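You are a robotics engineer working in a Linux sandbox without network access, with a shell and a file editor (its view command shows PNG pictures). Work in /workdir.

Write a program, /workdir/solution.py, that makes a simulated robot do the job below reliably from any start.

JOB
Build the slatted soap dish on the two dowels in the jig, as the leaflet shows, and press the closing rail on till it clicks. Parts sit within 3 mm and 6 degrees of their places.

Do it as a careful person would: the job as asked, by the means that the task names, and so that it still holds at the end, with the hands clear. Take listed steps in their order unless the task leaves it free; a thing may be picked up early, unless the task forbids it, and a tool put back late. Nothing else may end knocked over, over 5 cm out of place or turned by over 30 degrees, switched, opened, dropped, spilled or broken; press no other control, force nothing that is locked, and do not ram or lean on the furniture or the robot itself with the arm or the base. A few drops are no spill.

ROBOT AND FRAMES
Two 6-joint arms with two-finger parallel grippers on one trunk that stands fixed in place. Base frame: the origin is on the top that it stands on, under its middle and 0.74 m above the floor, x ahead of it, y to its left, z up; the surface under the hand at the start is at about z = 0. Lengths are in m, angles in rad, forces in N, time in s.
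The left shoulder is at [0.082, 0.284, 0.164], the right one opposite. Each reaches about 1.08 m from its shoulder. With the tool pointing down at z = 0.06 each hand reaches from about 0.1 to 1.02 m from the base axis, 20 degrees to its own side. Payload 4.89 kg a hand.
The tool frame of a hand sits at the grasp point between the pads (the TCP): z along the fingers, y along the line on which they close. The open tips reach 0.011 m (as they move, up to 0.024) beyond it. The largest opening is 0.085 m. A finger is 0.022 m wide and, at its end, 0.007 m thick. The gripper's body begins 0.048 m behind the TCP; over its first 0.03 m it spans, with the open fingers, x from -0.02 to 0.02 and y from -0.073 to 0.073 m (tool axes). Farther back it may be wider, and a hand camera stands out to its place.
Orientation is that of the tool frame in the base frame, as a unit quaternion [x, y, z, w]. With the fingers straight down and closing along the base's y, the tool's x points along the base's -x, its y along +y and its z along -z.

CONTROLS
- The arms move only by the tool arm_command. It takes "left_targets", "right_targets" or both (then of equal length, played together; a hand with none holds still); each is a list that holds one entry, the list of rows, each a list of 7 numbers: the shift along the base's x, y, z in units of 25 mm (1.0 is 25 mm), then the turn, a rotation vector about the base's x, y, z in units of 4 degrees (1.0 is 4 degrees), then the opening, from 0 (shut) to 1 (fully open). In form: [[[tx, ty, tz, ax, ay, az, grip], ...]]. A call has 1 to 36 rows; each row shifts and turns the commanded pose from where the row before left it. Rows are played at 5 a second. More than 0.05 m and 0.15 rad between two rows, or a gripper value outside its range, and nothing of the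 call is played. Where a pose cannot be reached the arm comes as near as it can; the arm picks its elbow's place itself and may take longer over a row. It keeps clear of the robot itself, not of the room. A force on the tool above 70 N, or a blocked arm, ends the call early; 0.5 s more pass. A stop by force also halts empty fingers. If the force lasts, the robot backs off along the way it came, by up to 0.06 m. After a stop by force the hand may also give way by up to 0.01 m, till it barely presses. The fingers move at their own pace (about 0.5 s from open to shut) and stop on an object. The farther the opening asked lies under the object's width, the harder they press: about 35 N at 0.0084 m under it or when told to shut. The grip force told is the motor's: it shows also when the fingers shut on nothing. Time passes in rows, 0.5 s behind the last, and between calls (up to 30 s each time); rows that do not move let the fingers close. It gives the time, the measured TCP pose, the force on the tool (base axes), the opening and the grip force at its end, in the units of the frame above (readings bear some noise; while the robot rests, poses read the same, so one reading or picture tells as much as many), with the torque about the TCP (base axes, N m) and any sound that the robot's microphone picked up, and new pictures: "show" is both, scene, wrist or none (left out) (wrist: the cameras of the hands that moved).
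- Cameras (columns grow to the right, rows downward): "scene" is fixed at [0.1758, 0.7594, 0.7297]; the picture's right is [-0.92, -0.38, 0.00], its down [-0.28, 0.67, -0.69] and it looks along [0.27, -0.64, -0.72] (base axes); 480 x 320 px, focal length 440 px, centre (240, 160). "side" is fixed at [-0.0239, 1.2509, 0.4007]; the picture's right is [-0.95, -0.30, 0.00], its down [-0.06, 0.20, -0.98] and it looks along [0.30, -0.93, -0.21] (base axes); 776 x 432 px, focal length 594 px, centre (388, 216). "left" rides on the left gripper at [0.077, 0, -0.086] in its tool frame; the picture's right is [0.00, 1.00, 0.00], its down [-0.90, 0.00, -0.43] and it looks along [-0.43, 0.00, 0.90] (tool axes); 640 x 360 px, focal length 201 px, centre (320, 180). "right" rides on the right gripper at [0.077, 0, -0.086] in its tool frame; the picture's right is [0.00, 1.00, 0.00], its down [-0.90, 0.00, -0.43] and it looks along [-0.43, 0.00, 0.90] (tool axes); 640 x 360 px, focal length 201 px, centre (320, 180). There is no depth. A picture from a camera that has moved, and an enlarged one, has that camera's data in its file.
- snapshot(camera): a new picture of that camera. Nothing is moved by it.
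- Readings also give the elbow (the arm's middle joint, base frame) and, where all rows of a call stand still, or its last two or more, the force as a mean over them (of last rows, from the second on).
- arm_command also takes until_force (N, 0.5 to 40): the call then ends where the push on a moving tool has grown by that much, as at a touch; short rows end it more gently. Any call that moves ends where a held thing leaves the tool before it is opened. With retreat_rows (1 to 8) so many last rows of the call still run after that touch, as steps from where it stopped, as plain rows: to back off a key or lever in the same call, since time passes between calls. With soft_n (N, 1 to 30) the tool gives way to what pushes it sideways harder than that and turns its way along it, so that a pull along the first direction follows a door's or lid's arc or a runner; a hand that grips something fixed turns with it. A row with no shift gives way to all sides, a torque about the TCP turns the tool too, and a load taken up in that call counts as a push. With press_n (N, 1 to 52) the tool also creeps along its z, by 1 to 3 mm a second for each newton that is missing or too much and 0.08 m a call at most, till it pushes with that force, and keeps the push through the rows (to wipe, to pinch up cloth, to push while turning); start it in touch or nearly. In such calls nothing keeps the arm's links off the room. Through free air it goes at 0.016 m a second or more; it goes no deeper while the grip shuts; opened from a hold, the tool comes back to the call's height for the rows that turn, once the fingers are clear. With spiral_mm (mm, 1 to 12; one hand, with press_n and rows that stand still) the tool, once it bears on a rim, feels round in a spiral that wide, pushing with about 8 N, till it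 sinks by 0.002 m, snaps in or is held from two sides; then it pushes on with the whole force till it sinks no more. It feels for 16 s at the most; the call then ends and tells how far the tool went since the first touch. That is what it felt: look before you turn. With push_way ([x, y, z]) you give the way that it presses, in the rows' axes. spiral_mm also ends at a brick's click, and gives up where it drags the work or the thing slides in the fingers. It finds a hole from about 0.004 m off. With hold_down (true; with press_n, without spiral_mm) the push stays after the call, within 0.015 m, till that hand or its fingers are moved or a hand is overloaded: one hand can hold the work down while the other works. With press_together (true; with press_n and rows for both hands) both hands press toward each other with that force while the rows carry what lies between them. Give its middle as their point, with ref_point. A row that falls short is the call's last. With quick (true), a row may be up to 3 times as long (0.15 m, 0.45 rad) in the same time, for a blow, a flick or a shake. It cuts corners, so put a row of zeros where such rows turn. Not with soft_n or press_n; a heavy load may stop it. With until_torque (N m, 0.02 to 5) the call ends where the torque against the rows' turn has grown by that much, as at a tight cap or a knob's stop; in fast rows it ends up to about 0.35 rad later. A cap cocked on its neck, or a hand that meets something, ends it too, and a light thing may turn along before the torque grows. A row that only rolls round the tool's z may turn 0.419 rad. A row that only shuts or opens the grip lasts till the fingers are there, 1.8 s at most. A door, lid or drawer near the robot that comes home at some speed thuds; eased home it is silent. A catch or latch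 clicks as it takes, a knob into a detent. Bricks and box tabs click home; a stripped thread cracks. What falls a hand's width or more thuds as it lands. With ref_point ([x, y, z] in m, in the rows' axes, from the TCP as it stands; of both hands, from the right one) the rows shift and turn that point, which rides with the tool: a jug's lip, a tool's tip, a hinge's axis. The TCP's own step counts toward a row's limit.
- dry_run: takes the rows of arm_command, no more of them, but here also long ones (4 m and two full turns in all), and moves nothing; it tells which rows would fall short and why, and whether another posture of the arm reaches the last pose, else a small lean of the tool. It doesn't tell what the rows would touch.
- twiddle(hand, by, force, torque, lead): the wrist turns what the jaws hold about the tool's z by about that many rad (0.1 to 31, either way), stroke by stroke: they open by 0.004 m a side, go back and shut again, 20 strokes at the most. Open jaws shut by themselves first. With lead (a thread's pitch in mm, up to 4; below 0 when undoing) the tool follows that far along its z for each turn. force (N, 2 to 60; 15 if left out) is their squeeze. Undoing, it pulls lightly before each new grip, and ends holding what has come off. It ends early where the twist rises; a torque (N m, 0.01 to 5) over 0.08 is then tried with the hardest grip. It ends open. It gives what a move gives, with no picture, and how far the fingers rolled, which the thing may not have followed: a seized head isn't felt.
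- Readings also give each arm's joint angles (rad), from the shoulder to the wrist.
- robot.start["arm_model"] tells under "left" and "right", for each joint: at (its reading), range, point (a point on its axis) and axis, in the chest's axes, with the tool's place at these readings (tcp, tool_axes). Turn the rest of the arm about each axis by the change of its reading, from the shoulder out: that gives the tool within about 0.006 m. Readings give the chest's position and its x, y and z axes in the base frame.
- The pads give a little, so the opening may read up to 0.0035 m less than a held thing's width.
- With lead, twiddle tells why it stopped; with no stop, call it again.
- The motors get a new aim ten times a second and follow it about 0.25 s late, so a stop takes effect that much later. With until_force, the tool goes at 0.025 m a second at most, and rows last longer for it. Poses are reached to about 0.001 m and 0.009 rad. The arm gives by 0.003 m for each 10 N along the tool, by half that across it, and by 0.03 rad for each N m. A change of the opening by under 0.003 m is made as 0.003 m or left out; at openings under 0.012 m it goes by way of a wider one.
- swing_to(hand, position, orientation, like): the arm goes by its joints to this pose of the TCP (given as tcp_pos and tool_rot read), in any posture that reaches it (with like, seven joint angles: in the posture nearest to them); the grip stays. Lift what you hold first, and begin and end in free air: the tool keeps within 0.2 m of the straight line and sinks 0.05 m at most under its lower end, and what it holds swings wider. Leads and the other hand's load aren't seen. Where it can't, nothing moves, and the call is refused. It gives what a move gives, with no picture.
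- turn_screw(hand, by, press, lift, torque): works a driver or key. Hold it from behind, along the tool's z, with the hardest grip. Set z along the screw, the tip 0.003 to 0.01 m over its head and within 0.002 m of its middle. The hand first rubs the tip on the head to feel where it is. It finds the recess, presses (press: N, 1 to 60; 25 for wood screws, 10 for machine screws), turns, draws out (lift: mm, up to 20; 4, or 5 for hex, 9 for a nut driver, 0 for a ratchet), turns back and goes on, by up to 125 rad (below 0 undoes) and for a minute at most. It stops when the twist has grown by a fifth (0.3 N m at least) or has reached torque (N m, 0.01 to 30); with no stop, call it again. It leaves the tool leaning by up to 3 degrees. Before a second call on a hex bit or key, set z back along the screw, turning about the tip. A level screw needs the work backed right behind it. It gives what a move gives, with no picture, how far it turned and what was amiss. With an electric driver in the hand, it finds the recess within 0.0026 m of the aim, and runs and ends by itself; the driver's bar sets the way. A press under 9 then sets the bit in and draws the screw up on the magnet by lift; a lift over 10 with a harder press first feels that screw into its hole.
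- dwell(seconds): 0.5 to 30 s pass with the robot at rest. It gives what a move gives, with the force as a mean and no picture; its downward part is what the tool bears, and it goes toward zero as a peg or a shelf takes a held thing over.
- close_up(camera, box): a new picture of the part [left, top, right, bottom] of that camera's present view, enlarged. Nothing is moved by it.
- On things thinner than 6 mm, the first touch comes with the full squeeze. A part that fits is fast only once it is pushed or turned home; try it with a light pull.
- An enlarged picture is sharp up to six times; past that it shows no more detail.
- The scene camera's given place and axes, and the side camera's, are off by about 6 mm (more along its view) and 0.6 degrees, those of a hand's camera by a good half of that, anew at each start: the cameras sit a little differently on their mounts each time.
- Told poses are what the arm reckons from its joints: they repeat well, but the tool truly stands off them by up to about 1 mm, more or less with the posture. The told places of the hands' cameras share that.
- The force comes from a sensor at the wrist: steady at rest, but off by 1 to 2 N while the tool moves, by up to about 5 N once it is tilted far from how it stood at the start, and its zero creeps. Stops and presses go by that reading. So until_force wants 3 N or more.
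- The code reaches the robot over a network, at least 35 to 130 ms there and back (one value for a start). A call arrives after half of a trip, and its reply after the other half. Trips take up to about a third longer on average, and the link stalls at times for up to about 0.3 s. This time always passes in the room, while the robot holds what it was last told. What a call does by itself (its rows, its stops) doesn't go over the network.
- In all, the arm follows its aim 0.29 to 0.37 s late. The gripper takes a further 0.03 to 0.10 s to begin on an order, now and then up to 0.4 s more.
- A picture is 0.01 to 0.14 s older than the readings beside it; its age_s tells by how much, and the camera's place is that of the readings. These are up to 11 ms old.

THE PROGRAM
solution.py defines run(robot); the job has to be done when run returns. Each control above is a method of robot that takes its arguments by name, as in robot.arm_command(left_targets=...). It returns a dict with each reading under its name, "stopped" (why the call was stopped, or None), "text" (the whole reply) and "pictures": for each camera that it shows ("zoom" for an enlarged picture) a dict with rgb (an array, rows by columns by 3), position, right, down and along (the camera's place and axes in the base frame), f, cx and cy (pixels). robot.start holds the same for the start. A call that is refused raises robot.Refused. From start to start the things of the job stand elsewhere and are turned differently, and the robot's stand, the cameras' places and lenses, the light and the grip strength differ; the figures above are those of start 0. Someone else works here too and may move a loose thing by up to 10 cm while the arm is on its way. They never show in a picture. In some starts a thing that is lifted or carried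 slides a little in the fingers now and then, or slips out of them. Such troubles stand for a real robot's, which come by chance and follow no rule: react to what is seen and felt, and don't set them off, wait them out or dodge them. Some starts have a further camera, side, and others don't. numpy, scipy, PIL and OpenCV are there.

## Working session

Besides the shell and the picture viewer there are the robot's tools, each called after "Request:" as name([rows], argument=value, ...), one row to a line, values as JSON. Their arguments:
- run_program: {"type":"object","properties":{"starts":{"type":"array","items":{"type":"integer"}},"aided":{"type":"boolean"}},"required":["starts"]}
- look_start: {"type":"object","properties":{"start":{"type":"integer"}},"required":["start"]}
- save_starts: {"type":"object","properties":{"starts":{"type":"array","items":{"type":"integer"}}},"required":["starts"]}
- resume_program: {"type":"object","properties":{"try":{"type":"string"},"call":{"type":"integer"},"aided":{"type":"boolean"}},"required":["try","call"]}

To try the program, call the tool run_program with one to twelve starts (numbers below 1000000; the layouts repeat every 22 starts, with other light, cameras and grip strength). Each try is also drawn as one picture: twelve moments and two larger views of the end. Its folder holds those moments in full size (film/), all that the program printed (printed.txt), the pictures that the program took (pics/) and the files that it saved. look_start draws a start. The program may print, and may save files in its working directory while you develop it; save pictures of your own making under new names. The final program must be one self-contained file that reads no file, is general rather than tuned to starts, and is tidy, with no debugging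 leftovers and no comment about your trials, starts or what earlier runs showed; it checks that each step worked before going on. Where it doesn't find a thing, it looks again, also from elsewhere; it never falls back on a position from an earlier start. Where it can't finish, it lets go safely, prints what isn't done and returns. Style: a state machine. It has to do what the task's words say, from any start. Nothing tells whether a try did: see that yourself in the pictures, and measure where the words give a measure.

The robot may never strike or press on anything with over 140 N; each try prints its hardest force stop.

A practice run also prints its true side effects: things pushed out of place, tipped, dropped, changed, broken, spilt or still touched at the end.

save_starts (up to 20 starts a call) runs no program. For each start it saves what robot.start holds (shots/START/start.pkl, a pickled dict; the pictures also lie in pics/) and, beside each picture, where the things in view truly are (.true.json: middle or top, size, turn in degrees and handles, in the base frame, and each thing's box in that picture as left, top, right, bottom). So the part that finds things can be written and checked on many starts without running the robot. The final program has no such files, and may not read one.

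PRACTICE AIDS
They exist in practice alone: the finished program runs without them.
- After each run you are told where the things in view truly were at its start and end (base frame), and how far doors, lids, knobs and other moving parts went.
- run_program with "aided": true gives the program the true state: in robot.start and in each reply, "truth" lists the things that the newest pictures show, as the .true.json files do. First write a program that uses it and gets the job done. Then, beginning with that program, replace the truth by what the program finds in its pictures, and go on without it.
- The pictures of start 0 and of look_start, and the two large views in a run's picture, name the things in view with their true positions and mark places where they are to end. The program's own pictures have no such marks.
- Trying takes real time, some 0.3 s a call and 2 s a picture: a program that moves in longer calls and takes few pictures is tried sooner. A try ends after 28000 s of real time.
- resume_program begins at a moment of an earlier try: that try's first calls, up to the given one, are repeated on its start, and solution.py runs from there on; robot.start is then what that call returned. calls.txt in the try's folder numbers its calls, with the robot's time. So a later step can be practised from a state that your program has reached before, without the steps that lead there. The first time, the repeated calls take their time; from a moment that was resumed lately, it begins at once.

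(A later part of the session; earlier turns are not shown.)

```bash
cd /workdir && cat src/d_find.py
```

```text
# ---------------------------------------------------------------- finding things on the table

CELL = 0.002
GRID = np.stack(np.meshgrid(np.arange(-0.25, 0.9, CELL), np.arange(-0.55, 0.8, CELL)), -1)
FLAT = np.eye(3)
ON_EDGE = turn([np.pi / 2, 0, 0])


def cells(points):
    """The grid's columns and rows under some points."""
    nearest = np.round((points[:, :2] - GRID[0, 0]) / CELL)
    return tuple(np.clip(nearest, 0, np.array(GRID.shape[1::-1]) - 1).astype(np.int32).T)


def disc(radius):
    return cv2.getStructuringElement(cv2.MORPH_ELLIPSE, (2 * round(radius / CELL) + 1,) * 2)


def from_above(view, z, *images):
    """Lays images of a view onto the grid, as if all in them were at height z; unseen cells are 0."""
    pixels = view.camera.project(np.dstack([GRID, np.full(GRID.shape[:2], z)])).astype(np.float32)
    return [cv2.remap(image.astype(np.float32), pixels, None, cv2.INTER_LINEAR) for image in images]


def hull_mask(view, solids):
    """The pixels that some convex solids cover."""
    mask = np.zeros(view.warmth.shape, np.uint8)
    for corners in solids:
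        cv2.fillConvexPoly(mask, cv2.convexHull(np.round(view.camera.project(corners)).astype(np.int32)), 1)
    return mask > 0


def bare_table(view):
    """The pixels of the wide, smooth, grey areas of a picture."""
    level = np.log(cv2.GaussianBlur(view.rgb.mean(2), (0, 0), 1.0) + 0.1)
    smooth = (np.hypot(*np.gradient(level)) < 0.02) & (np.abs(cv2.GaussianBlur(view.warmth, (0, 0), 1.0)) < 0.035)
    smooth = cv2.morphologyEx(smooth.astype(np.uint8), cv2.MORPH_OPEN, np.ones((3, 3)))
    _, labels, stats, _ = cv2.connectedComponentsWithStats(smooth, connectivity=4)
    areas = stats[:, cv2.CC_STAT_AREA]
    brightness = np.bincount(labels.ravel(), view.rgb[..., 1].ravel()) / np.maximum(areas, 1)
    areas = np.where((np.abs(brightness - 1) < 0.4) & (np.arange(len(areas)) > 0), areas, 0)
    return cv2.dilate((areas > 0.2 * areas.max())[labels].astype(np.uint8), np.ones((5, 5))) > 0


def wood(view, kind):
    """The pixels that have the colour of a slat or of a rail."""
    if kind == "slat":
        return (view.warmth > 0.09) & (view.yellowness > 0.42)
    return (view.warmth > 0.16) & (view.yellowness < 0.42)


def resting(kind, xy, yaw, floor=0.0, lie=FLAT):
    """A part that lies on a level surface."""
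    rot = turn(yaw * UP) @ lie
    return Body(kind, np.array([*xy[:2], floor - (solid(kind) @ rot[2]).min()]), rot, 1.0)


def ring_seeds(view, floor):
    """Rings where a picture shows small, dark brown spots."""
    blue, warmth, seen = from_above(view, floor + 0.005, view.rgb[..., 2], view.warmth, np.ones(view.warmth.shape))
    core = disc(0.006) / disc(0.006).sum()
    around = disc(0.018) - np.pad(disc(0.014), 2)
    behind = cv2.filter2D(blue, -1, around) / np.maximum(cv2.filter2D(seen, -1, around), 1e-3)
    shade = cv2.filter2D(blue, -1, core) / np.maximum(behind, 1e-3)
    warmth = cv2.filter2D(warmth, -1, core)
    shade[(cv2.erode(seen, disc(0.010)) < 1) | (warmth < 0.03) | (warmth > 0.18)] = 1.0
    return [resting("ring", xy, 0.0, floor) for xy in GRID[(shade < 0.7) & (shade == cv2.erode(shade, disc(0.010)))]]


def bar_seeds(view, kind, floor, shown=True, least=0.7):
    """Bars where a patch of their colour is as long as they are, or at least that share of it."""
    length, width, height = SIZE[kind]
    area = length * width / CELL ** 2
    mask = (from_above(view, floor + height / 2, wood(view, kind) & shown)[0] > 0.5).astype(np.uint8)
    _, labels, stats, _ = cv2.connectedComponentsWithStats(mask)
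    seeds = []
    for label in np.flatnonzero(np.abs(stats[:, cv2.CC_STAT_AREA] / area - 2.0) < 1.7):
        points = GRID[labels == label]
        while len(points) > 0.3 * area:
            options = []
            for yaw in np.linspace(0, np.pi, 60, endpoint=False):
                local = points @ turn(yaw * UP)[:2, :2]
                across = np.linspace(local[:, 1].min(), local[:, 1].max(), 40)
                weights = np.exp(-2 * ((local[:, 1] - across[:, None]) / width) ** 2).sum(1)
                options.append((weights.max(), yaw, np.abs(local[:, 1] - across[weights.argmax()]) < 0.8 * width))
            _, yaw, taken = max(options, key=lambda option: option[0])
            way = heading(yaw)[:2]
            hidden = length - np.ptp(points[taken] @ way)
            if -0.35 * length < hidden < (1 - least) * length:
                shifts = (-hidden / 2, hidden / 2) if hidden > 0.015 else (0.0,)
                seeds += [resting(kind, points[taken].mean(0) + shift * way, yaw, floor) for shift in shifts]
            points = points[~taken]
    return seeds


def leaning(view, bar, end, rise):
    """A bar that a picture would show along the same line, but with one end (1 or -1) raised."""
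    half = SIZE[bar.kind][0] / 2
    low, high = bar.place([[-end * half, 0, 0], [end * half, 0, 0]])
    x, y, z = view.camera.on_plane(view.camera.project(high), low[2] + rise) - low
    rot = turn(np.arctan2(y, x) * UP) @ turn([0, -np.arctan2(z, np.hypot(x, y)), 0])
    return Body(bar.kind, low + half * rot[:, 0], rot)


def has_colour(view, part):
    """Whether the picture shows the part's colour within its outline."""
    inside = view.camera.project(part.place(np.vstack([0.75 * solid(part.kind), 0.55 * solid(part.kind)])))
    if part.kind == "ring":
        return 0.035 < np.median(sample(view.warmth, inside)) < 0.19 and np.median(sample(view.rgb[..., 2], inside)) < 0.9
    return sample(wood(view, part.kind).astype(np.float32), inside).mean() > 0.45


def identify(view, guess):
    """Fits a part that lies about where it is guessed: flat, else tipped over, else leaning. None if there is none."""
    kind, floor = guess.kind, max(guess.bottom, 0.0)
    flat = resting(kind, guess.pos, guess.yaw, floor)
    yaws = guess.yaw + np.arange(4 if kind == "ring" else 1) * np.pi / 4
    lies = [(0.0, flat, ON_TABLE)] + [(0.15, resting(kind, guess.pos, yaw, floor, ON_EDGE), ON_TABLE) for yaw in yaws]
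    if kind != "ring":
        seeds = [guess] + [leaning(view, flat, end, rise) for end in (-1, 1) for rise in (0.02, 0.05)]
        lies += [(0.2, seed, LEANING) for seed in seeds]
    best, best_score = None, 0.0
    for handicap, seed, freedom in lies:
        if best_score < 1 - handicap:
            part = fit(seed, [view], trace_part, freedom, (0.010, 0.007, 0.004, 0.002, 0.001))
            if freedom is LEANING and abs(part.bottom) < 0.012:
                part.pos = view.camera.on_plane(view.camera.project(part.pos), part.pos[2] - part.bottom)
            if part.support > max(0.55, best_score + handicap) and part.bottom > -0.001 and has_colour(view, part):
                best, best_score = part, part.support - handicap
    return best


def table_around(view, table, body, corners, gap):
    """The share of bare table at some distance round a solid's outline."""
    points, normals = silhouette(view.camera, body, corners)
    pixels = view.camera.project(body.place(points)) + normals * gap * view.camera.scale(body.pos)
    pixels = pixels[view.contains(pixels)]
    return sample(table.astype(np.float32), pixels).mean() if len(pixels) else 0.0


def rings_on(view, body, size, floor):
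    """The rings that lie on a level rectangle about a body's middle."""
    rings = [identify(view, seed) for seed in ring_seeds(view, floor) if body.spans(seed.pos, size)]
    return [ring for ring in rings if ring and ring.support > 0.6]


def find_parts(view, table, was_clear):
    """The loose parts that a picture shows whole, told by their outline and by the bare table round them."""
    parts = []
    for seed in ring_seeds(view, 0.0) + bar_seeds(view, "slat", 0.0) + bar_seeds(view, "rail", 0.0):
        part = identify(view, seed) if table_around(view, table, seed, solid(seed.kind), 0.010) > 0.3 else None
        if part is None or not view.contains(view.camera.project(part.corners()), 1).all():
            continue
        evidence = 1.5 * part.support + table_around(view, table, part, solid(part.kind), 0.010)
        if evidence > (1.7 if was_clear(part.corners()) else 1.95 if part.lies_level else 2.2):
            parts.append(part)
    bars = [part for part in parts if part.kind != "ring" and part.lies_level]
    parts = [part for part in parts if part.kind != "ring" or not any(bar.spans(part.pos, SIZE[bar.kind]) for bar in bars)]
    return parts + [ring for bar in bars for ring in rings_on(view, bar, SIZE[bar.kind], bar.top)]


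def find_strays(view, kind, jig, stack):
    """The parts of a kind that lie on or against the jig, or on the stack in it."""
    if kind == "ring":
        rings = rings_on(view, jig, JIG_SIZE, JIG_SIZE[2]) + rings_on(view, jig, SIZE["rail"], stack[:, 2].max())
        dowels = jig.place([[side * DOWEL_OFFSET, 0, 0] for side in (-1, 1)])
        return [ring for ring in rings if np.linalg.norm((dowels - ring.pos)[:, :2], axis=1).min() > 0.009]
    seeds = [seed for floor in (0.0, JIG_SIZE[2], stack[:, 2].max())
             for seed in bar_seeds(view, kind, floor, ~hull_mask(view, [stack]), 0.35)
             if jig.spans(seed.pos, JIG_SIZE if floor else (0.32, 0.2))]
    bars = [identify(view, seed) for seed in seeds]
    return [bar for bar in bars if bar and not jig.spans(bar.corners(), np.add(SIZE["rail"], 0.016)).all()]


def find_jigs(view, table):
    """The rails that a picture shows sunk in a jig, with two dowels standing in them."""
    jigs = []
    for seed in bar_seeds(view, "rail", BASE_TOP - SIZE["rail"][2] / 2):
        jig = Body("jig", seed.pos, turn(wrap(seed.yaw, -np.pi / 2, np.pi) * UP))
        is_whole = view.contains(view.camera.project(jig.place(frame_corners()))).all()
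        if is_whole and table_around(view, table, jig, base_solid(), 0.008) < 0.35:
            jigs.append(fit(jig, [view], trace_jig, ON_TABLE, (0.008, 0.004, 0.002)))
    return [jig for jig in jigs if jig.support > 0.5]


def most_borne_out(jigs):
    """Of the sightings of a jig, the one that most others agree with."""
    def agreement(jig):
        return jig.support + sum(other.support for other in jigs if np.linalg.norm(other.pos - jig.pos) < 0.012)

    return max(jigs, key=agreement, default=None)


def tint_at(view, ring):
    """How strongly brown a picture is on the near side of a ring's place: a ring is dull beside slats and rails."""
    wall = ring.place(np.vstack([circle(0.0062, z) for z in (-0.001, 0.003)]))
    near = wall[(wall - ring.pos)[:, :2] @ (view.camera.pos - ring.pos)[:2] > 0]
    return np.median(sample(view.rgb[..., 0] - view.rgb[..., 2], view.camera.project(near)))


def is_same(part, other):
    """Whether two sightings are of one part."""
    if part.kind == "ring":
        return other.kind == "ring" and np.linalg.norm(other.pos - part.pos) < 0.014
    is_parallel = abs(wrap(other.yaw - part.yaw, 0.0, np.pi)) < 0.35
    return other.kind == part.kind and is_parallel and part.spans(other.pos, (0.1, 0.026))


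def distinct(parts):
    """Of sightings of the same part, the best one."""
    kept = []
    for part in sorted(parts, key=lambda part: -part.support):
        if not any(is_same(part, other) for other in kept):
            kept.append(part)
    return kept
```

```bash
cd /workdir && cat src/e_hand.py src/f_room.py
```

```text
# ---------------------------------------------------------------- the arm

class Setback(Exception):
    """A step that did not go as planned."""


@dataclass
class Pose:
    """A pose of the tool. At yaw 0 its camera is on the robot's side; pitch leans the hand toward its heading."""
    pos: np.ndarray
    yaw: float = 0.0
    pitch: float = 0.0

    @property
    def rot(self):
        return turn(self.yaw * UP) @ np.diag([-1.0, 1.0, -1.0]) @ turn([0, self.pitch, 0])

    @property
    def neutral_yaw(self):
        """The yaw at which the wrist's last joint is in the middle of its range."""
        x, y, _ = self.pos - 0.25 * self.rot[:, 2] - ARM_BASE
        return np.arctan2(y, x) + np.arcsin(min(WRIST_OFFSET / np.hypot(x, y), 0.9))

    @property
    def radius(self):
        return np.linalg.norm((self.pos - ARM_BASE)[:2])

    def unwound(self):
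        """The same pose, with its yaw told within the wrist's range."""
        return replace(self, yaw=wrap(self.yaw, self.neutral_yaw))

    def outside(self, radius):
        """The nearest pose that is at least this far from the axis of the arm's base."""
        return self.shifted((self.pos - ARM_BASE) * [1, 1, 0] * max(radius / self.radius - 1, 0))

    def at_height(self, z):
        return replace(self, pos=np.array([*self.pos[:2], z]))

    def shifted(self, shift):
        return replace(self, pos=self.pos + shift)

    def place(self, points):
        return points @ self.rot.T + self.pos


def route(start, goal):
    """Poses that lead from start to goal, straight but for a bend round the arm's base."""
    count = 1 + int(np.linalg.norm(goal.pos - start.pos) / 0.06 + abs(goal.yaw - start.yaw) / 1.0)
    ends = [[*pose.pos, pose.yaw, pose.pitch, min(pose.radius, 0.3)] for pose in (start, goal)]
    return [Pose(np.array(pos), yaw, pitch).outside(radius) for *pos, yaw, pitch, radius in np.linspace(*ends, count + 1)[1:]]


class Hand:
    """One arm with its gripper and its camera."""

    def __init__(self, robot, side):
        self.robot = robot
        self.side = side
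        self.mount = np.zeros(6)
        self.offset = np.zeros(3)
        self.heard_click = False
        self.note(robot.start)
        self.opening = min(self.width, FULL_OPENING)

    def note(self, reading):
        self.reading = reading
        self.heard_click |= any(line.startswith("heard") and ("snap" in line or "click" in line)
                                for line in reading.get("text", "").splitlines())
        self.pos = reading[f"{self.side}_tcp_pos"] + self.offset
        self.rot = Rotation.from_quat(reading[f"{self.side}_tool_rot"]).as_matrix()

    @property
    def width(self):
        return self.reading[f"{self.side}_grip_width"]

    @property
    def force(self):
        return np.array(self.reading[f"{self.side}_force"], float)

    @property
    def pose(self):
        rot = self.rot
        return Pose(self.pos, np.arctan2(-rot[0, 1], rot[1, 1]), np.arctan2(rot[2, 0], -rot[2, 2])).unwound()

    def row(self, shift=(0, 0, 0), spin=(0, 0, 0)):
        return [float(v) for v in (*np.divide(shift, SHIFT_UNIT), *np.divide(spin, TURN_UNIT),
                                   self.opening / FULL_OPENING)]

    def rows(self, poses, stride, twist=0.13):
        """Rows that lead through the poses, none longer than stride (m) or twist (rad)."""
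        pos, rot, rows = self.pos, self.rot, []
        for pose in poses:
            shift, spin = pose.pos - pos, turn_between(pose.rot, rot)
            count = int(np.ceil(max(np.linalg.norm(shift) / stride, np.linalg.norm(spin) / twist, 1)))
            rows += [self.row(shift / count, spin / count)] * count
            pos, rot = pose.pos, pose.rot
        return rows

    def play(self, rows, **options):
        """Plays rows and tells why they were stopped, or None."""
        for first in range(0, len(rows), 36):
            targets = {f"{self.side}_targets": [rows[first:first + 36]]}
            self.note(self.robot.arm_command(**targets, show="none", **options))
            if self.reading["stopped"]:
                return self.reading["stopped"]
        return None

    def can_reach(self, poses):
        reply = self.robot.dry_run(**{f"{self.side}_targets": [self.rows(poses, 1.0, 3.0)]})
        return reply["text"].startswith("every row is in reach")

    def move(self, *poses):
        """Moves through free air."""
        goal = poses[-1]
        for way in (poses, [goal]):
            stopped = self.play(self.rows(way, 0.04))
            if stopped:
                raise Setback(stopped)
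            if np.linalg.norm(goal.pos - self.pos) < 0.005 and np.linalg.norm(turn_between(goal.rot, self.rot)) < 0.05:
                return
        raise Setback("the arm fell short of its goal")

    def feel(self, shift, force, stride=0.005):
        """Shifts slowly and tells whether something resisted with the given force before the end."""
        count = int(np.ceil(np.linalg.norm(shift) / stride)) or 1
        stopped = self.play([self.row(shift / count)] * count, until_force=force)
        if stopped and "force" not in stopped:
            raise Setback(stopped)
        return bool(stopped)

    def settle(self, pos, rot):
        """Takes out what is left of the way to a pose, in the whole steps by which the arm's aim moves."""
        for share in (1.0, 0.85, 0.75):
            axes = self.rot
            shift = (pos - self.pos) @ axes / SHIFT_STEP
            shift = np.round(shift) * (np.abs(shift) * share > [0.5, 0.5, 1.0]) * SHIFT_STEP
            spin = turn_between(rot, axes) @ axes / TURN_STEP
            spin = np.round(spin) * (np.abs(spin) * share > [1.0, 1.0, 0.5]) * TURN_STEP
            if not shift.any() and not spin.any():
                return
            count = 1 + int(max(np.linalg.norm(shift) / 0.02, np.linalg.norm(spin) / 0.1))
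            stopped = self.play([self.row(axes @ shift / count, axes @ spin / count)] * count + [self.row()])
            if stopped:
                raise Setback(stopped)

    def set_opening(self, opening):
        self.opening = min(opening, FULL_OPENING)
        self.play([self.row()] * 2)

    def picture(self, frame):
        """An enlarged picture. Its camera's pose also renews the tool's, so that both are in one frame."""
        reply = self.robot.close_up(camera=self.side, box=[float(edge) for edge in frame])
        view = View(reply["pictures"]["zoom"], self.mount)
        self.rot = Rotation.from_matrix(view.told.axes @ CAMERA_AXES.T).as_matrix()
        self.pos = view.told.pos - self.rot @ CAMERA_AT
        self.offset += 0.2 * (self.pos - self.reading[f"{self.side}_tcp_pos"] - self.offset)
        return view

    def look(self, points, margin):
        """A view, as enlarged as it can be, of some points with a margin (m) round them."""
        camera = Camera(self.pos + self.rot @ CAMERA_AT, self.rot @ CAMERA_AXES, 200.0, np.array([320.0, 180.0]))
        camera = camera.corrected(self.mount)
        pixels = camera.project(points)
        half = np.ptp(pixels, axis=0) / 2 + margin * max(camera.scale(point) for point in points) + 3
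        half = camera.centre * np.clip((half / camera.centre).max(), 1 / 6, 1)
        middle = np.clip((pixels.min(0) + pixels.max(0)) / 2, half, 2 * camera.centre - half)
        return self.picture([*(middle - half), *(middle + half)])

    def into_tool_frame(self, body):
        return replace(body, pos=(body.pos - self.pos) @ self.rot, rot=self.rot.T @ body.rot)

    def into_base_frame(self, body):
        return replace(body, pos=self.pos + self.rot @ body.pos, rot=self.rot @ body.rot)


# ---------------------------------------------------------------- room for the hand

def block(low, high, spacing=0.008):
    """Points that fill a box."""
    axes = [np.linspace(a, b, int(np.ceil((b - a) / spacing)) + 1) for a, b in zip(low, high)]
    return np.stack(np.meshgrid(*axes), -1).reshape(-1, 3)


@lru_cache(maxsize=None)
def hand_shape(opening):
    """Points on the fingers, body, camera and wrist of the hand, in its tool frame."""
    pad, half = PAD_HALF_WIDTH, opening / 2
    finger = np.vstack([block((-pad, half, 0.004), (pad, half + 0.007, TIP_REACH), 0.005),
                        block((-pad, half, -0.018), (pad, half + 0.016, 0.004)),
                        block((-0.016, half, -PALM), (0.016, half + 0.032, -0.018))])
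    body = block((-0.020, -0.070, -0.078), (0.020, 0.070, -PALM))
    wrist = [circle(radius, z) for z in np.arange(-0.078, -0.32, -0.012)
             for radius in (0.025, 0.045 if z > -0.17 else 0.062)]
    return np.vstack([finger, finger * [1, -1, 1], body, block(CAMERA_AT - 0.026, CAMERA_AT + 0.026), *wrist])


def jig_solids(jig, height):
    """The stack as far as it is built to a height, the jig with its tabs, the next two rings and the dowels."""
    def standing(length, width, top, along=0.0):
        return jig.place(box((length, width, top)) + [along, 0.0, top / 2 - BASE_TOP])

    length, width, _ = SIZE["rail" if height < BASE_TOP + 0.001 else "slat"]
    rings = [standing(*SIZE["ring"][:2], height + SIZE["ring"][2], side * DOWEL_OFFSET) for side in (-1, 1)]
    return [np.vstack([standing(length, width, height), jig.place(base_solid())]),
            standing(*JIG_SIZE), standing(*JIG_TABS), *rings, *(jig.place(dowel_solid(side)) for side in (-1, 1))]


class Room:
    """What stands on the table besides the kit. Whatever is not seen to be clear counts as a steep hill."""

    MARGINS = (0.002, 0.006, 0.012, 0.020)

    def __init__(self):
        self.clear = np.zeros(GRID.shape[:2], bool)
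        self.robot = (np.linalg.norm(GRID - ARM_BASE[:2], axis=2) < 0.2) | (np.linalg.norm(GRID, axis=2) < 0.13)
        self.hills = None
        self.levels = []

    def note(self, views, tables, solids):
        """Marks as clear what the views show as bare table or as one of the given solids."""
        for view, table in zip(views, tables):
            table, known = from_above(view, 0.0, table, hull_mask(view, solids))
            self.clear |= (table > 0.5) | (cv2.dilate(known, disc(0.012)) > 0.5)
        clutter = cv2.morphologyEx((~self.clear & ~self.robot).astype(np.uint8), cv2.MORPH_OPEN, disc(0.004))
        depth = cv2.distanceTransform(clutter, cv2.DIST_L2, 3) * CELL
        self.hills = np.where(clutter > 0, np.minimum(0.03 + 1.7 * depth, 0.28), -1.0).astype(np.float32)

    def was_clear(self, points):
        return bool(self.clear[cells(points)[::-1]].all())

    def furnish(self, solids):
        """Builds the height map from the hills and the given solids, widened by each of the margins."""
        heights = np.full_like(self.hills, -1.0)
        for corners in sorted(solids, key=lambda corners: corners[:, 2].max()):
            footprint = cv2.convexHull(np.column_stack(cells(corners)))
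            cv2.fillConvexPoly(heights, footprint, float(corners[:, 2].max()))
        self.levels = [cv2.dilate(np.maximum(heights, self.hills), disc(margin)) for margin in self.MARGINS]

    def clearance(self, points):
        """How many of the margins the points keep."""
        under = cells(points)[::-1]
        return sum(bool(np.all(points[:, 2] > level[under] + margin / 3))
                   for level, margin in zip(self.levels, self.MARGINS))

    def way(self, start, goal, shape):
        """A route that is clear for a shape: direct, else along the robot's side of the table, else over the top."""
        near, far = sorted((start, goal), key=lambda pose: pose.pos[0])
        corner = far.shifted([near.pos[0] - far.pos[0], 0, 0]).outside(near.radius)
        for via in ([], [corner], [pose.at_height(max(pose.pos[2], HIGH_Z)) for pose in (start, goal)]):
            stops = [start, *via, goal]
            poses = [pose for leg in zip(stops, stops[1:]) for pose in route(*leg)]
            if all(self.clearance(pose.place(shape)) for pose in poses[:-1]):
                break
        return poses


@dataclass
class Grasp:
    """A way to take a part: the hand's yaw and pitch, and how far ahead of the part's middle the pads close."""
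    part: Body
    yaw: float
    pitch: float = 0.0
    offset: float = 0.0

    @property
    def width(self):
        return np.ptp(self.part.corners() @ heading(self.yaw + np.pi / 2))

    @property
    def opening(self):
        return round(self.width + 0.013, 3)

    @property
    def is_square(self):
        """Whether the part can go onto the dowels as it is held."""
        return self.part.lies_level and self.pitch == 0 and abs(self.offset) < 0.012

    @property
    def awkwardness(self):
        part = self.part
        cost = 4 * (not self.is_square) + 3 * self.pitch + 4 * abs(self.offset) / SIZE[part.kind][0]
        if part.kind == "ring":
            return cost + 3 * part.is_tipped * abs(np.sin(self.yaw - part.yaw))
        return cost + 200 * self.offset * part.rot[2, 0] * np.cos(self.yaw - part.yaw)

    @property
    def pose(self):
        """The pose in which the pads' lower corners are just above what the part lies on."""
        pose = Pose(self.part.pos + self.offset * heading(self.yaw), self.yaw, self.pitch)
        pose = pose.at_height(max(self.part.bottom, 0.0) + 0.002 + PAD_HALF_WIDTH * np.sin(self.pitch))
        return pose.shifted(-TIP_REACH * pose.rot[:, 2]).unwound()

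    def needs(self):
        """The points at which the hand needs room."""
        return self.pose.place(hand_shape(self.opening))

    def following(self, part):
        """The same grasp on the part as it is now seen."""
        turned = 0.0 if part.kind == "ring" else wrap(part.yaw - self.part.yaw, 0.0, np.pi)
        return replace(self, part=part, yaw=self.yaw + turned)


@dataclass
class Drag(Grasp):
    """A way to draw a bar sideways, with the shut fingertips on its top, out of a place too tight to grasp it in."""
    along: float = 0.0
    opening = 0.0

    @property
    def awkwardness(self):
        return 12 + 200 * abs(self.offset) + 50 * abs(self.along)

    @property
    def pose(self):
        pose = Pose(self.part.place([self.along, 0, 0]) + self.offset * heading(self.yaw), self.yaw)
        return pose.at_height(self.part.top + TIP_REACH).unwound()

    @property
    def pull(self):
        return 0.03 * np.sign(self.offset) * heading(self.yaw)

    def needs(self):
        return np.vstack([super().needs(), super().needs() + self.pull])


def way_in(pose):
    """The poses through which the hand comes down to a pose on the table; it looks from the last of them."""
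    if pose.pitch == 0:
        return [pose.at_height(TRAVEL_Z)]
    near = pose.shifted(0.03 * UP - 0.05 * pose.rot[:, 2])
    return [near.outside(0.3).at_height(TRAVEL_Z + 0.01), near]


def grasps_on(part):
    """All the ways of getting at a part that the wrist's range allows."""
    if part.kind == "ring":
        yaws, drags = np.arange(24) * np.pi / 12, []
        ways = [(pitch, offset) for pitch in (0, 0.15, 0.3, 0.5, 0.75) for offset in (0.0, 0.0075)]
    else:
        yaws = part.yaw, part.yaw + np.pi
        drags = [Drag(part, yaw + np.pi / 2, 0, offset, along) for yaw in yaws
                 for offset in (0.006, -0.006, 0.011, -0.011) for along in (0.0, 0.02, -0.02, 0.04, -0.04)]
        ways = [(0, offset) for offset in (0.0, 0.009, -0.009, 0.04, -0.04, 0.055, -0.055)]
        ways += [(0.3, 0.04), (0.5, 0.04), (0.75, 0.04), (0.75, 0.052), (1.0, 0.052), (1.2, 0.052)]
    grasps = [Grasp(part, yaw, pitch, offset) for yaw in yaws for pitch, offset in ways]
    return [grasp for grasp in grasps + drags if is_within_range(grasp.pose)]


def cheapest(options, count=150):
    """The choices of some (cost, choice) pairs that are possible at all, the cheapest first."""
    return [choice for cost, choice in sorted(options, key=lambda option: option[0])[:count] if np.isfinite(cost)]


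def is_within_range(pose):
    """A quick test of the wrist's turn and of its distance from the arm's base."""
    wrist = pose.shifted(-0.2 * pose.rot[:, 2])
    return abs(pose.yaw - pose.neutral_yaw) < 2.8 and 0.23 < wrist.radius < 0.8
```

```bash
cd /workdir && cat src/g_build.py
```

```text
# ---------------------------------------------------------------- the job

class State(Enum):
    MAKE_ROOM = auto()
    SURVEY = auto()
    MEASURE_JIG = auto()
    SEARCH_JIG = auto()
    CHOOSE = auto()
    APPROACH = auto()
    DRAG = auto()
    PICK_UP = auto()
    SET_DOWN = auto()
    TIP_OVER = auto()
    AIM = auto()
    THREAD = auto()
    TAMP = auto()
    INSPECT = auto()
    PRESS = auto()
    RECOVER = auto()
    FINISH = auto()
    DONE = auto()


SURVEY_POSES = [Pose(np.array([0.335, 0.12, 0.31]), 0.0, 0.58), Pose(np.array([0.38, 0.12, 0.32]), 0.0, 0.28),
                Pose(np.array([0.43, 0.12, 0.33]), 0.0, -0.06)]
SURVEY_FRAMES = [(40, 15, 360, 195), (280, 15, 600, 195)]
SURVEY_SHIFTS = [(0, 0, 0), (0, -0.13, -0.02), (0.03, 0.13, -0.02), (0.02, -0.3, 0.03), (0.1, 0.05, 0.1)]
# Views of the jig (degrees): the hand's yaw and pitch, and the slant of the line of sight.
JIG_VIEWS = [(90, 0, 8), (0, 30, -5), (0, -15, 38), (0, 0, 20),
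             (-45, 10, 10), (-150, 0, 12), (-90, 25, -12), (-90, 0, 8)]
# Where a part is tried on the dowels, about the place where it is thought to fit.
SEARCH_SHIFTS = [np.zeros(3)] + [0.0013 * heading(np.radians(way)) for way in (0, 180, 90, 270, 45, 225, 135, 315)]
CRAMP_COST = (np.inf, 3, 1, 0.3, 0)
RING_TINT = 0.22
MAX_ATTEMPTS = 24


class Builder:
    """Picks up the parts in the leaflet's order with the left hand and threads them onto the dowels."""

    def __init__(self, robot):
        self.robot = robot
        self.hand = Hand(robot, "left")
        self.room = Room()
        self.parts = []
        self.jig = None
        self.jig_measured = False
        self.step = 0
        self.pressed = False
        self.attempts = 0
        self.surveys = 0
        self.tried = []
        self.grasp = None
        self.held = None
        self.held_width = 0.0
        self.way_out = []

    def run(self):
        state = State.MAKE_ROOM
        while state is not State.DONE:
            try:
                state = getattr(self, state.name.lower())()
            except (Setback, self.robot.Refused) as setback:
                print(f"{state.name.lower()}, part {self.step + 1}: {setback}")
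                self.attempts += 1
                state = State.DONE if state is State.FINISH else State.RECOVER

    # What is to be built.

    @property
    def kind(self):
        return LEAFLET_ORDER[self.step]

    @property
    def seat(self):
        return self.seat_of(self.step)

    def seat_of(self, step):
        """The part of a step where it belongs."""
        kind, (layer, place) = LEAFLET_ORDER[step], divmod(step, 3)
        below = layer * (SIZE["ring"][2] + SIZE["slat"][2]) + (SIZE["ring"][2] if kind != "ring" else 0.0)
        along = (-DOWEL_OFFSET, DOWEL_OFFSET, 0.0)[place]
        return Body(kind, self.jig.place([along, 0.0, below + SIZE[kind][2] / 2]), self.jig.rot)

    @property
    def rings(self):
        """The places of the present layer's two rings."""
        return [self.seat_of(self.step // 3 * 3 + place) for place in (0, 1)]

    def fixtures(self):
        return jig_solids(self.jig, self.rings[0].bottom)

    def seated_pose(self):
        """The pose of the tool that puts the held part in its place."""
        seat = self.seat
        pose = Pose(seat.pos)
        if seat.kind != "ring":
            pose.yaw = seat.yaw
            pose.yaw += wrap(seat.yaw - replace(self.held, rot=pose.rot @ self.held.rot).yaw, 0.0, np.pi)
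        return pose.shifted(-pose.rot @ self.held.pos)

    # What lies on the table.

    def furnish_without(self, part):
        self.room.furnish(self.fixtures() + [other.corners() for other in self.parts if other is not part])

    def forget(self, part):
        self.parts = [other for other in self.parts if other is not part]

    def expect(self, part, shift=0.0):
        """Notes that a part should now lie flat on the table, shifted from where it was."""
        self.forget(part)
        self.parts.append(resting(part.kind, part.pos + shift, part.yaw))

    # The hand.

    def is_holding(self):
        return self.held is not None and self.hand.width > self.held_width - 0.003

    def check_grip(self):
        if not self.is_holding():
            raise Setback(f"the {self.kind} has slipped out")

    def shape(self):
        """Points on the hand and on what it holds, in the tool frame."""
        points = hand_shape(round(self.hand.width, 3))
        if self.held is None:
            return points
        return np.vstack([points, self.held.place(block(*box(SIZE[self.held.kind])[[0, -1]]))])

    def way_to(self, goal):
        return self.room.way(self.hand.pose, goal, self.shape())

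    def travel(self, goal):
        self.hand.move(*self.way_to(goal))

    def leave_table(self):
        """Goes back up to travel height the way the hand came down."""
        way, self.way_out = self.way_out, []
        if way:
            self.hand.move(*way)
        elif self.hand.pos[2] < TRAVEL_Z - 0.005:
            self.hand.move(self.hand.pose.at_height(TRAVEL_Z))

    def let_go(self):
        self.hand.set_opening(self.grasp.opening)
        self.held = None

    def see_held(self, reaches):
        """Fits the held part in a new picture, starting from where it is thought to sit in the fingers."""
        hand = self.hand
        view = hand.look(hand.into_base_frame(self.held).corners(), 0.008)
        part = hand.into_base_frame(self.held)

        def between_pads(points):
            return np.abs((points - hand.pos) @ hand.rot[:, 1] - self.held.pos[1]) < 0.0062

        def trace(view, body, reach):
            return trace_part(view, body, reach, between_pads if part.kind == "ring" else None)

        seen = fit(part, [view], trace, ON_TABLE[:2] if part.kind == "ring" else UPRIGHT, reaches)
        if part.kind != "ring":
            pivoted = fit(part, [view], trace, [*UPRIGHT, [0, 0, 0, *(0.1 * hand.rot[:, 1])]], (0.007, *reaches))
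            if pivoted.slopes and pivoted.support > seen.support + 0.08:
                seen = pivoted
        return hand.into_tool_frame(seen)

    # The states.

    def make_room(self):
        """Puts the right hand out of the way."""
        other = Hand(self.robot, "right")
        other.move(other.pose.at_height(0.38), Pose(np.array([0.35, -0.7, 0.38]), -0.8))
        return State.SURVEY

    def survey(self):
        """Looks the table over for the parts that are still needed, from elsewhere each time one is missing."""
        if self.surveys >= len(SURVEY_SHIFTS):
            print(f"no {self.kind if self.jig_measured else 'jig'} can be found or reached")
            return State.FINISH
        self.surveys += 1
        views = []
        for pose in SURVEY_POSES:
            self.travel(pose.shifted(SURVEY_SHIFTS[self.surveys - 1]))
            views += [self.hand.picture(frame) for frame in SURVEY_FRAMES]
        tables = [bare_table(view) for view in views]
        if not self.jig_measured:
            self.jig = most_borne_out([jig for view, table in zip(views, tables) for jig in find_jigs(view, table)])
            if self.jig is None:
                return State.SURVEY
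        parts = [part for view, table in zip(views, tables) for part in find_parts(view, table, self.room.was_clear)]
        self.parts = [part for part in distinct(parts) if not self.jig.spans(part.pos, JIG_SIZE)]
        self.room.note(views, tables, self.fixtures() + [part.corners() for part in self.parts])
        self.furnish_without(None)
        if not self.jig_measured:
            return State.MEASURE_JIG
        found = sum(part.kind == self.kind for part in self.parts)
        return State.SEARCH_JIG if found < LEAFLET_ORDER[self.step:].count(self.kind) else State.CHOOSE

    def measure_jig(self):
        """Views the jig from several sides, which gives both its pose and how the camera sits on the hand."""
        hand, jig = self.hand, self.jig
        views = []
        for yaw, pitch, slant in np.radians(JIG_VIEWS):
            pose = Pose(jig.pos + 0.04 * UP, yaw, pitch)
            pose = pose.shifted(0.2 * (np.cos(slant) * UP - np.sin(slant) * heading(yaw)) - pose.rot @ CAMERA_AT)
            pose = pose.at_height(max(pose.pos[2], TRAVEL_Z))
            if self.room.clearance(pose.place(self.shape())):
                self.travel(pose)
                views.append(hand.look(jig.place(frame_corners()), 0.006))
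        mount, jig = calibrate(views, jig)
        if jig.support < 0.7:
            raise Setback("the views of the jig do not agree")
        jig.pos[2] = BASE_TOP
        hand.mount, self.jig, self.jig_measured = mount, jig, True
        self.room.clear[:] = False
        self.surveys = 0
        return State.SURVEY

    def search_jig(self):
        """Looks straight down on the jig for a part that has fallen onto it."""
        strays = []
        for along in (-0.05, 0.05):
            pose = Pose(self.jig.place([along, 0.0, 0.25]), 0.0, 0.44)
            self.travel(pose.shifted(-pose.rot @ CAMERA_AT))
            view = self.hand.look(self.jig.place(box(JIG_SIZE)), 0.02 if self.kind == "ring" else 0.09)
            strays += find_strays(view, self.kind, self.jig, self.fixtures()[0])
        self.parts = distinct(self.parts + strays)
        return State.CHOOSE

    def choose(self):
        """Finds the easiest grasp on any part of the kind that comes next; one that lies by the jig goes first."""
        if self.attempts > MAX_ATTEMPTS:
            return State.FINISH
        start = self.hand.pose
        options = []
        for part in (part for part in self.parts if part.kind == self.kind):
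            self.furnish_without(part)
            tried = [old for old in self.tried if np.linalg.norm(old.part.pos - part.pos) < 0.015]
            effort = 3 * (1 - part.support) + 2 * np.linalg.norm(part.pos - self.jig.pos) + 2 * len(tried)
            effort -= 20 * self.jig.spans(part.corners(), np.add(JIG_SIZE, 0.06)).any()
            for grasp in grasps_on(part):
                cost = effort + grasp.awkwardness + CRAMP_COST[self.room.clearance(grasp.needs())]
                cost += 3 * sum(abs(wrap(old.yaw - grasp.yaw)) < 0.5 and old.pitch == grasp.pitch for old in tried)
                options.append((cost + 0.2 * abs(grasp.pose.yaw - start.yaw), grasp))
        for grasp in cheapest(options):
            self.furnish_without(grasp.part)
            gate, *way = way_in(grasp.pose)
            if self.hand.can_reach([*self.way_to(gate), *way, grasp.pose]):
                self.grasp = grasp
                self.tried.append(grasp)
                self.attempts += 1
                return State.APPROACH
        return State.SURVEY

    def approach(self):
        """Goes to the part and looks whether it still lies there, and as it was thought to."""
        hand, plan = self.hand, self.grasp
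        gate, *way = way_in(plan.pose)
        hand.opening = plan.opening
        self.travel(gate)
        if way:
            self.way_out = [gate]
            hand.move(*way)
        part = identify(hand.look(plan.part.corners(), 0.025), plan.part)
        if part is None:
            raise Setback(f"the {self.kind} is not where it was seen")
        self.forget(plan.part)
        self.parts.append(part)
        self.grasp = plan.following(part)
        lies_alike = (part.is_tipped, part.slopes) == (plan.part.is_tipped, plan.part.slopes)
        if lies_alike and abs(self.grasp.yaw - plan.yaw) < 0.15 and self.room.clearance(self.grasp.needs()):
            return State.DRAG if isinstance(plan, Drag) else State.PICK_UP
        self.tried.pop()
        self.leave_table()
        return State.CHOOSE

    def drag(self):
        """Bears lightly on a bar with the shut fingertips and draws it into the open."""
        hand, drag = self.hand, self.grasp
        hand.move(drag.pose.shifted(0.012 * UP))
        if not hand.feel(-0.018 * UP, 3, 0.001):
            raise Setback(f"the fingertips find no {self.kind}")
        hand.play([hand.row()] * 3 + [hand.row(drag.pull / 10)] * 10, press_n=7)
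        self.expect(drag.part, drag.pull)
        self.leave_table()
        return State.CHOOSE

    def pick_up(self):
        """Takes the part, checks its width and sees how it sits in the fingers."""
        hand, grasp = self.hand, self.grasp
        pose = grasp.pose
        self.way_out = way_in(pose)[::-1]
        hand.move(pose.shifted((grasp.part.top - grasp.part.bottom + 0.010) * UP))
        if hand.feel(pose.pos - hand.pos, 6) and (grasp.is_square or hand.pos[2] > pose.pos[2] + 0.003):
            raise Setback("the fingers met something on their way down")
        hand.set_opening(0.0)
        if not (grasp.width - 0.0035 if grasp.is_square else 0.005) < hand.width < grasp.width + 0.002:
            hand.set_opening(max(grasp.opening, hand.width + 0.008))
            raise Setback(f"the fingers did not close on the {self.kind}")
        self.forget(grasp.part)
        self.held, self.held_width = hand.into_tool_frame(grasp.part), hand.width
        self.held.pos[1] = 0.0
        if grasp.is_square:
            self.held = self.see_held((0.004, 0.002, 0.001, 0.0005))
            if self.held.support < 0.5:
                self.let_go()
                raise Setback(f"the {self.kind} does not sit squarely in the fingers")
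        self.leave_table()
        self.surveys = 0
        return State.AIM if grasp.is_square and not self.held.slopes else State.SET_DOWN

    def free_spot(self, pitch):
        """A pose in which the held part lies on the open table; where it was taken if there is no other."""
        start, shape = self.hand.pose, self.shape()
        self.furnish_without(None)
        spots = GRID[::10, ::10][self.room.clear[::10, ::10]]
        spots = spots[(np.linalg.norm(spots - ARM_BASE[:2], axis=1) > 0.31) & (np.linalg.norm(spots, axis=1) > 0.2)
                      & (np.linalg.norm(spots - self.jig.pos[:2], axis=1) < 0.3)]
        options = []
        for yaw in start.yaw + np.array([0, -0.6, 0.6, -1.2, 1.2]):
            turned = Pose(np.zeros(3), yaw, pitch)
            points, middle = turned.place(shape), turned.place(self.held.pos)
            for spot in spots:
                pose = turned.shifted([*(spot - middle[:2]), -points[:, 2].min()])
                cost = CRAMP_COST[self.room.clearance(points + pose.pos)]
                options.append((cost + 4 * np.linalg.norm(pose.pos - start.pos) + 0.3 * abs(yaw - start.yaw), pose))
        for pose in cheapest(options):
            if is_within_range(pose) and self.hand.can_reach([*self.way_to(pose.at_height(TRAVEL_Z + 0.01)), pose]):
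                return pose
        return self.grasp.pose

    def set_down(self):
        """Lays the held part on a free spot, from where it can be taken squarely; a ring is turned upright."""
        hand, grasp = self.hand, self.grasp
        is_held_by_rim = self.kind == "ring" and grasp.part.is_tipped and self.held_width > 0.013
        pose = self.free_spot(grasp.pitch + (1.0 if is_held_by_rim and grasp.pitch < 0.2 else 0.0))
        above = pose.at_height(TRAVEL_Z + 0.01)
        self.travel(above)
        self.way_out = [above]
        hand.move(pose.shifted(0.025 * UP))
        hand.feel(pose.pos - hand.pos, 4, 0.003)
        part = hand.into_base_frame(self.held)
        self.let_go()
        if self.kind != "ring" and part.is_tipped:
            self.grasp = replace(grasp, part=part)
            return State.TIP_OVER
        self.expect(part)
        self.leave_table()
        return State.CHOOSE

    def tip_over(self):
        """Pushes the bar that stands on its edge between the open fingers over onto its face."""
        hand, bar = self.hand, self.grasp.part
        _, width, height = SIZE[bar.kind]
        hand.move(hand.pose.shifted((width - 0.006) * UP))
        hand.feel(0.02 * hand.rot[:, 1], 6, 0.003)
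        self.expect(bar, (width + height) / 2 * hand.rot[:, 1])
        self.leave_table()
        return State.CHOOSE

    def aim(self):
        """Carries the part to just beside the dowels and looks how it now sits in the fingers."""
        pose = self.seated_pose().at_height(TRAVEL_Z)
        side = np.sign(self.hand.pos[0] - pose.pos[0])
        for aside in (0.012, 0.05) if self.kind == "ring" else (0.05 * side, -0.05 * side):
            self.travel(pose.shifted([aside, 0, 0]))
            self.check_grip()
            seen = self.see_held((0.003, 0.002, 0.001, 0.0005))
            if seen.support > 0.6:
                break
        slid = np.linalg.norm(seen.pos - self.held.pos) > (0.0006 if self.kind == "ring" else 0.003)
        if seen.support > 0.5:
            self.held = seen
        if slid or seen.slopes or seen.support <= 0.5:
            print(f"the {self.kind} has slid in the fingers")
            return State.SET_DOWN
        return State.THREAD

    def thread(self):
        """Feels the part onto the dowels, carries it down as far as the hand can go and lets go."""
        hand = self.hand
        seated, axis = self.seated_pose(), self.jig.rot[:, 2]
        touching = seated.shifted((DOWEL_TOP - self.seat.bottom) * axis)
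        hand.move(touching.at_height(TRAVEL_Z))
        for shift in SEARCH_SHIFTS:
            self.check_grip()
            hand.settle(touching.pos + 0.005 * axis + shift, touching.rot)
            met = hand.feel((touching.pos[2] - 0.005 - hand.pos[2]) * axis, 3.5, 0.0005)
            if not met or hand.pos[2] < touching.pos[2] - 0.003:
                break
            hand.move(hand.pose.shifted(0.005 * axis))
        else:
            raise Setback(f"the {self.kind} does not go onto the dowels")
        if self.kind != "rail":
            lowest = max(seated.pos[2], DOWEL_TOP - PALM + 0.004 if self.kind == "ring" else 0.0)
            hand.feel((lowest - hand.pos[2]) * axis, 8)
        self.let_go()
        self.leave_table()
        return State.TAMP if self.kind == "slat" else State.INSPECT

    def tamp(self):
        """Pushes a slat home with the shut fingertips, which also tells whether it lies as high as it should."""
        hand, seat = self.hand, self.seat
        home = seat.top + TIP_REACH
        above = Pose(seat.pos, seat.yaw).at_height(TRAVEL_Z)
        hand.opening = 0.0
        hand.move(above)
        is_home = hand.feel((home - 0.006 - hand.pos[2]) * UP, 10) and hand.pos[2] < home + 0.003
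        hand.move(above)
        hand.set_opening(0.03)
        if is_home:
            return State.INSPECT
        print("the fingertips find no slat in its place")
        return State.SURVEY

    def inspect(self):
        """Looks whether the part is in its place: a ring shows there, a bar hides the two rings under it."""
        hand, seat = self.hand, self.seat
        pose = Pose(seat.pos, 0.0 if self.kind == "ring" else seat.yaw).at_height(TRAVEL_Z)
        if np.linalg.norm(pose.pos - hand.pos) > 0.015 or abs(pose.yaw - hand.pose.yaw) > 0.2:
            self.travel(pose)
        view = hand.look(seat.corners(), 0.02)
        if self.kind == "ring":
            is_there = 0.03 < tint_at(view, seat) < RING_TINT
        else:
            is_there = all(tint_at(view, ring) > RING_TINT for ring in self.rings)
        if not is_there:
            print(f"the {self.kind} is not on the dowels")
            return State.SURVEY
        if self.kind == "rail":
            return State.PRESS
        self.step, self.attempts, self.tried = self.step + 1, 0, []
        return State.CHOOSE

    def press(self):
        """Presses the closing rail on with the shut fingertips till it clicks, and checks how high it then stands."""
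        hand, seat = self.hand, self.seat
        home = seat.top + TIP_REACH
        above = Pose(seat.pos, seat.yaw).at_height(home + 0.02)
        hand.move(above)
        hand.set_opening(0.0)
        if not hand.feel(-0.023 * UP, 5, 0.002):
            raise Setback("the fingertips find no rail on the dowels")
        for force in (25, 38, 50):
            hand.play([hand.row()] * 10, press_n=force)
            self.pressed = hand.heard_click and hand.pos[2] < home + 0.0025
            if self.pressed:
                break
        hand.move(above)
        return State.FINISH

    def recover(self):
        """Gets the hand up and empty after a setback."""
        hand = self.hand
        if self.attempts > MAX_ATTEMPTS + 3:
            return State.FINISH
        hand.set_opening(hand.opening)
        if self.is_holding():
            self.leave_table()
            return State.SET_DOWN
        self.held = None
        hand.set_opening(max(hand.opening, 0.03))
        is_at_seat = self.jig_measured and np.linalg.norm((hand.pos - self.seat.pos)[:2]) < 0.02
        self.leave_table()
        if not is_at_seat:
            return State.SURVEY
        return State.TAMP if self.kind == "slat" else State.INSPECT

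    def finish(self):
        """Tells what is not done, and leaves the hands empty and clear."""
        hand = self.hand
        if self.pressed:
            print("the soap dish is built")
        else:
            print(f"not done: {', '.join(LEAFLET_ORDER[self.step:])} not fixed on the dowels")
        if self.is_holding():
            hand.feel(-hand.pos[2] * UP, 5)
            self.let_go()
        self.leave_table()
        hand.move(hand.pose.at_height(max(hand.pos[2], 0.25)))
        return State.DONE


def run(robot):
    Builder(robot).run()
```

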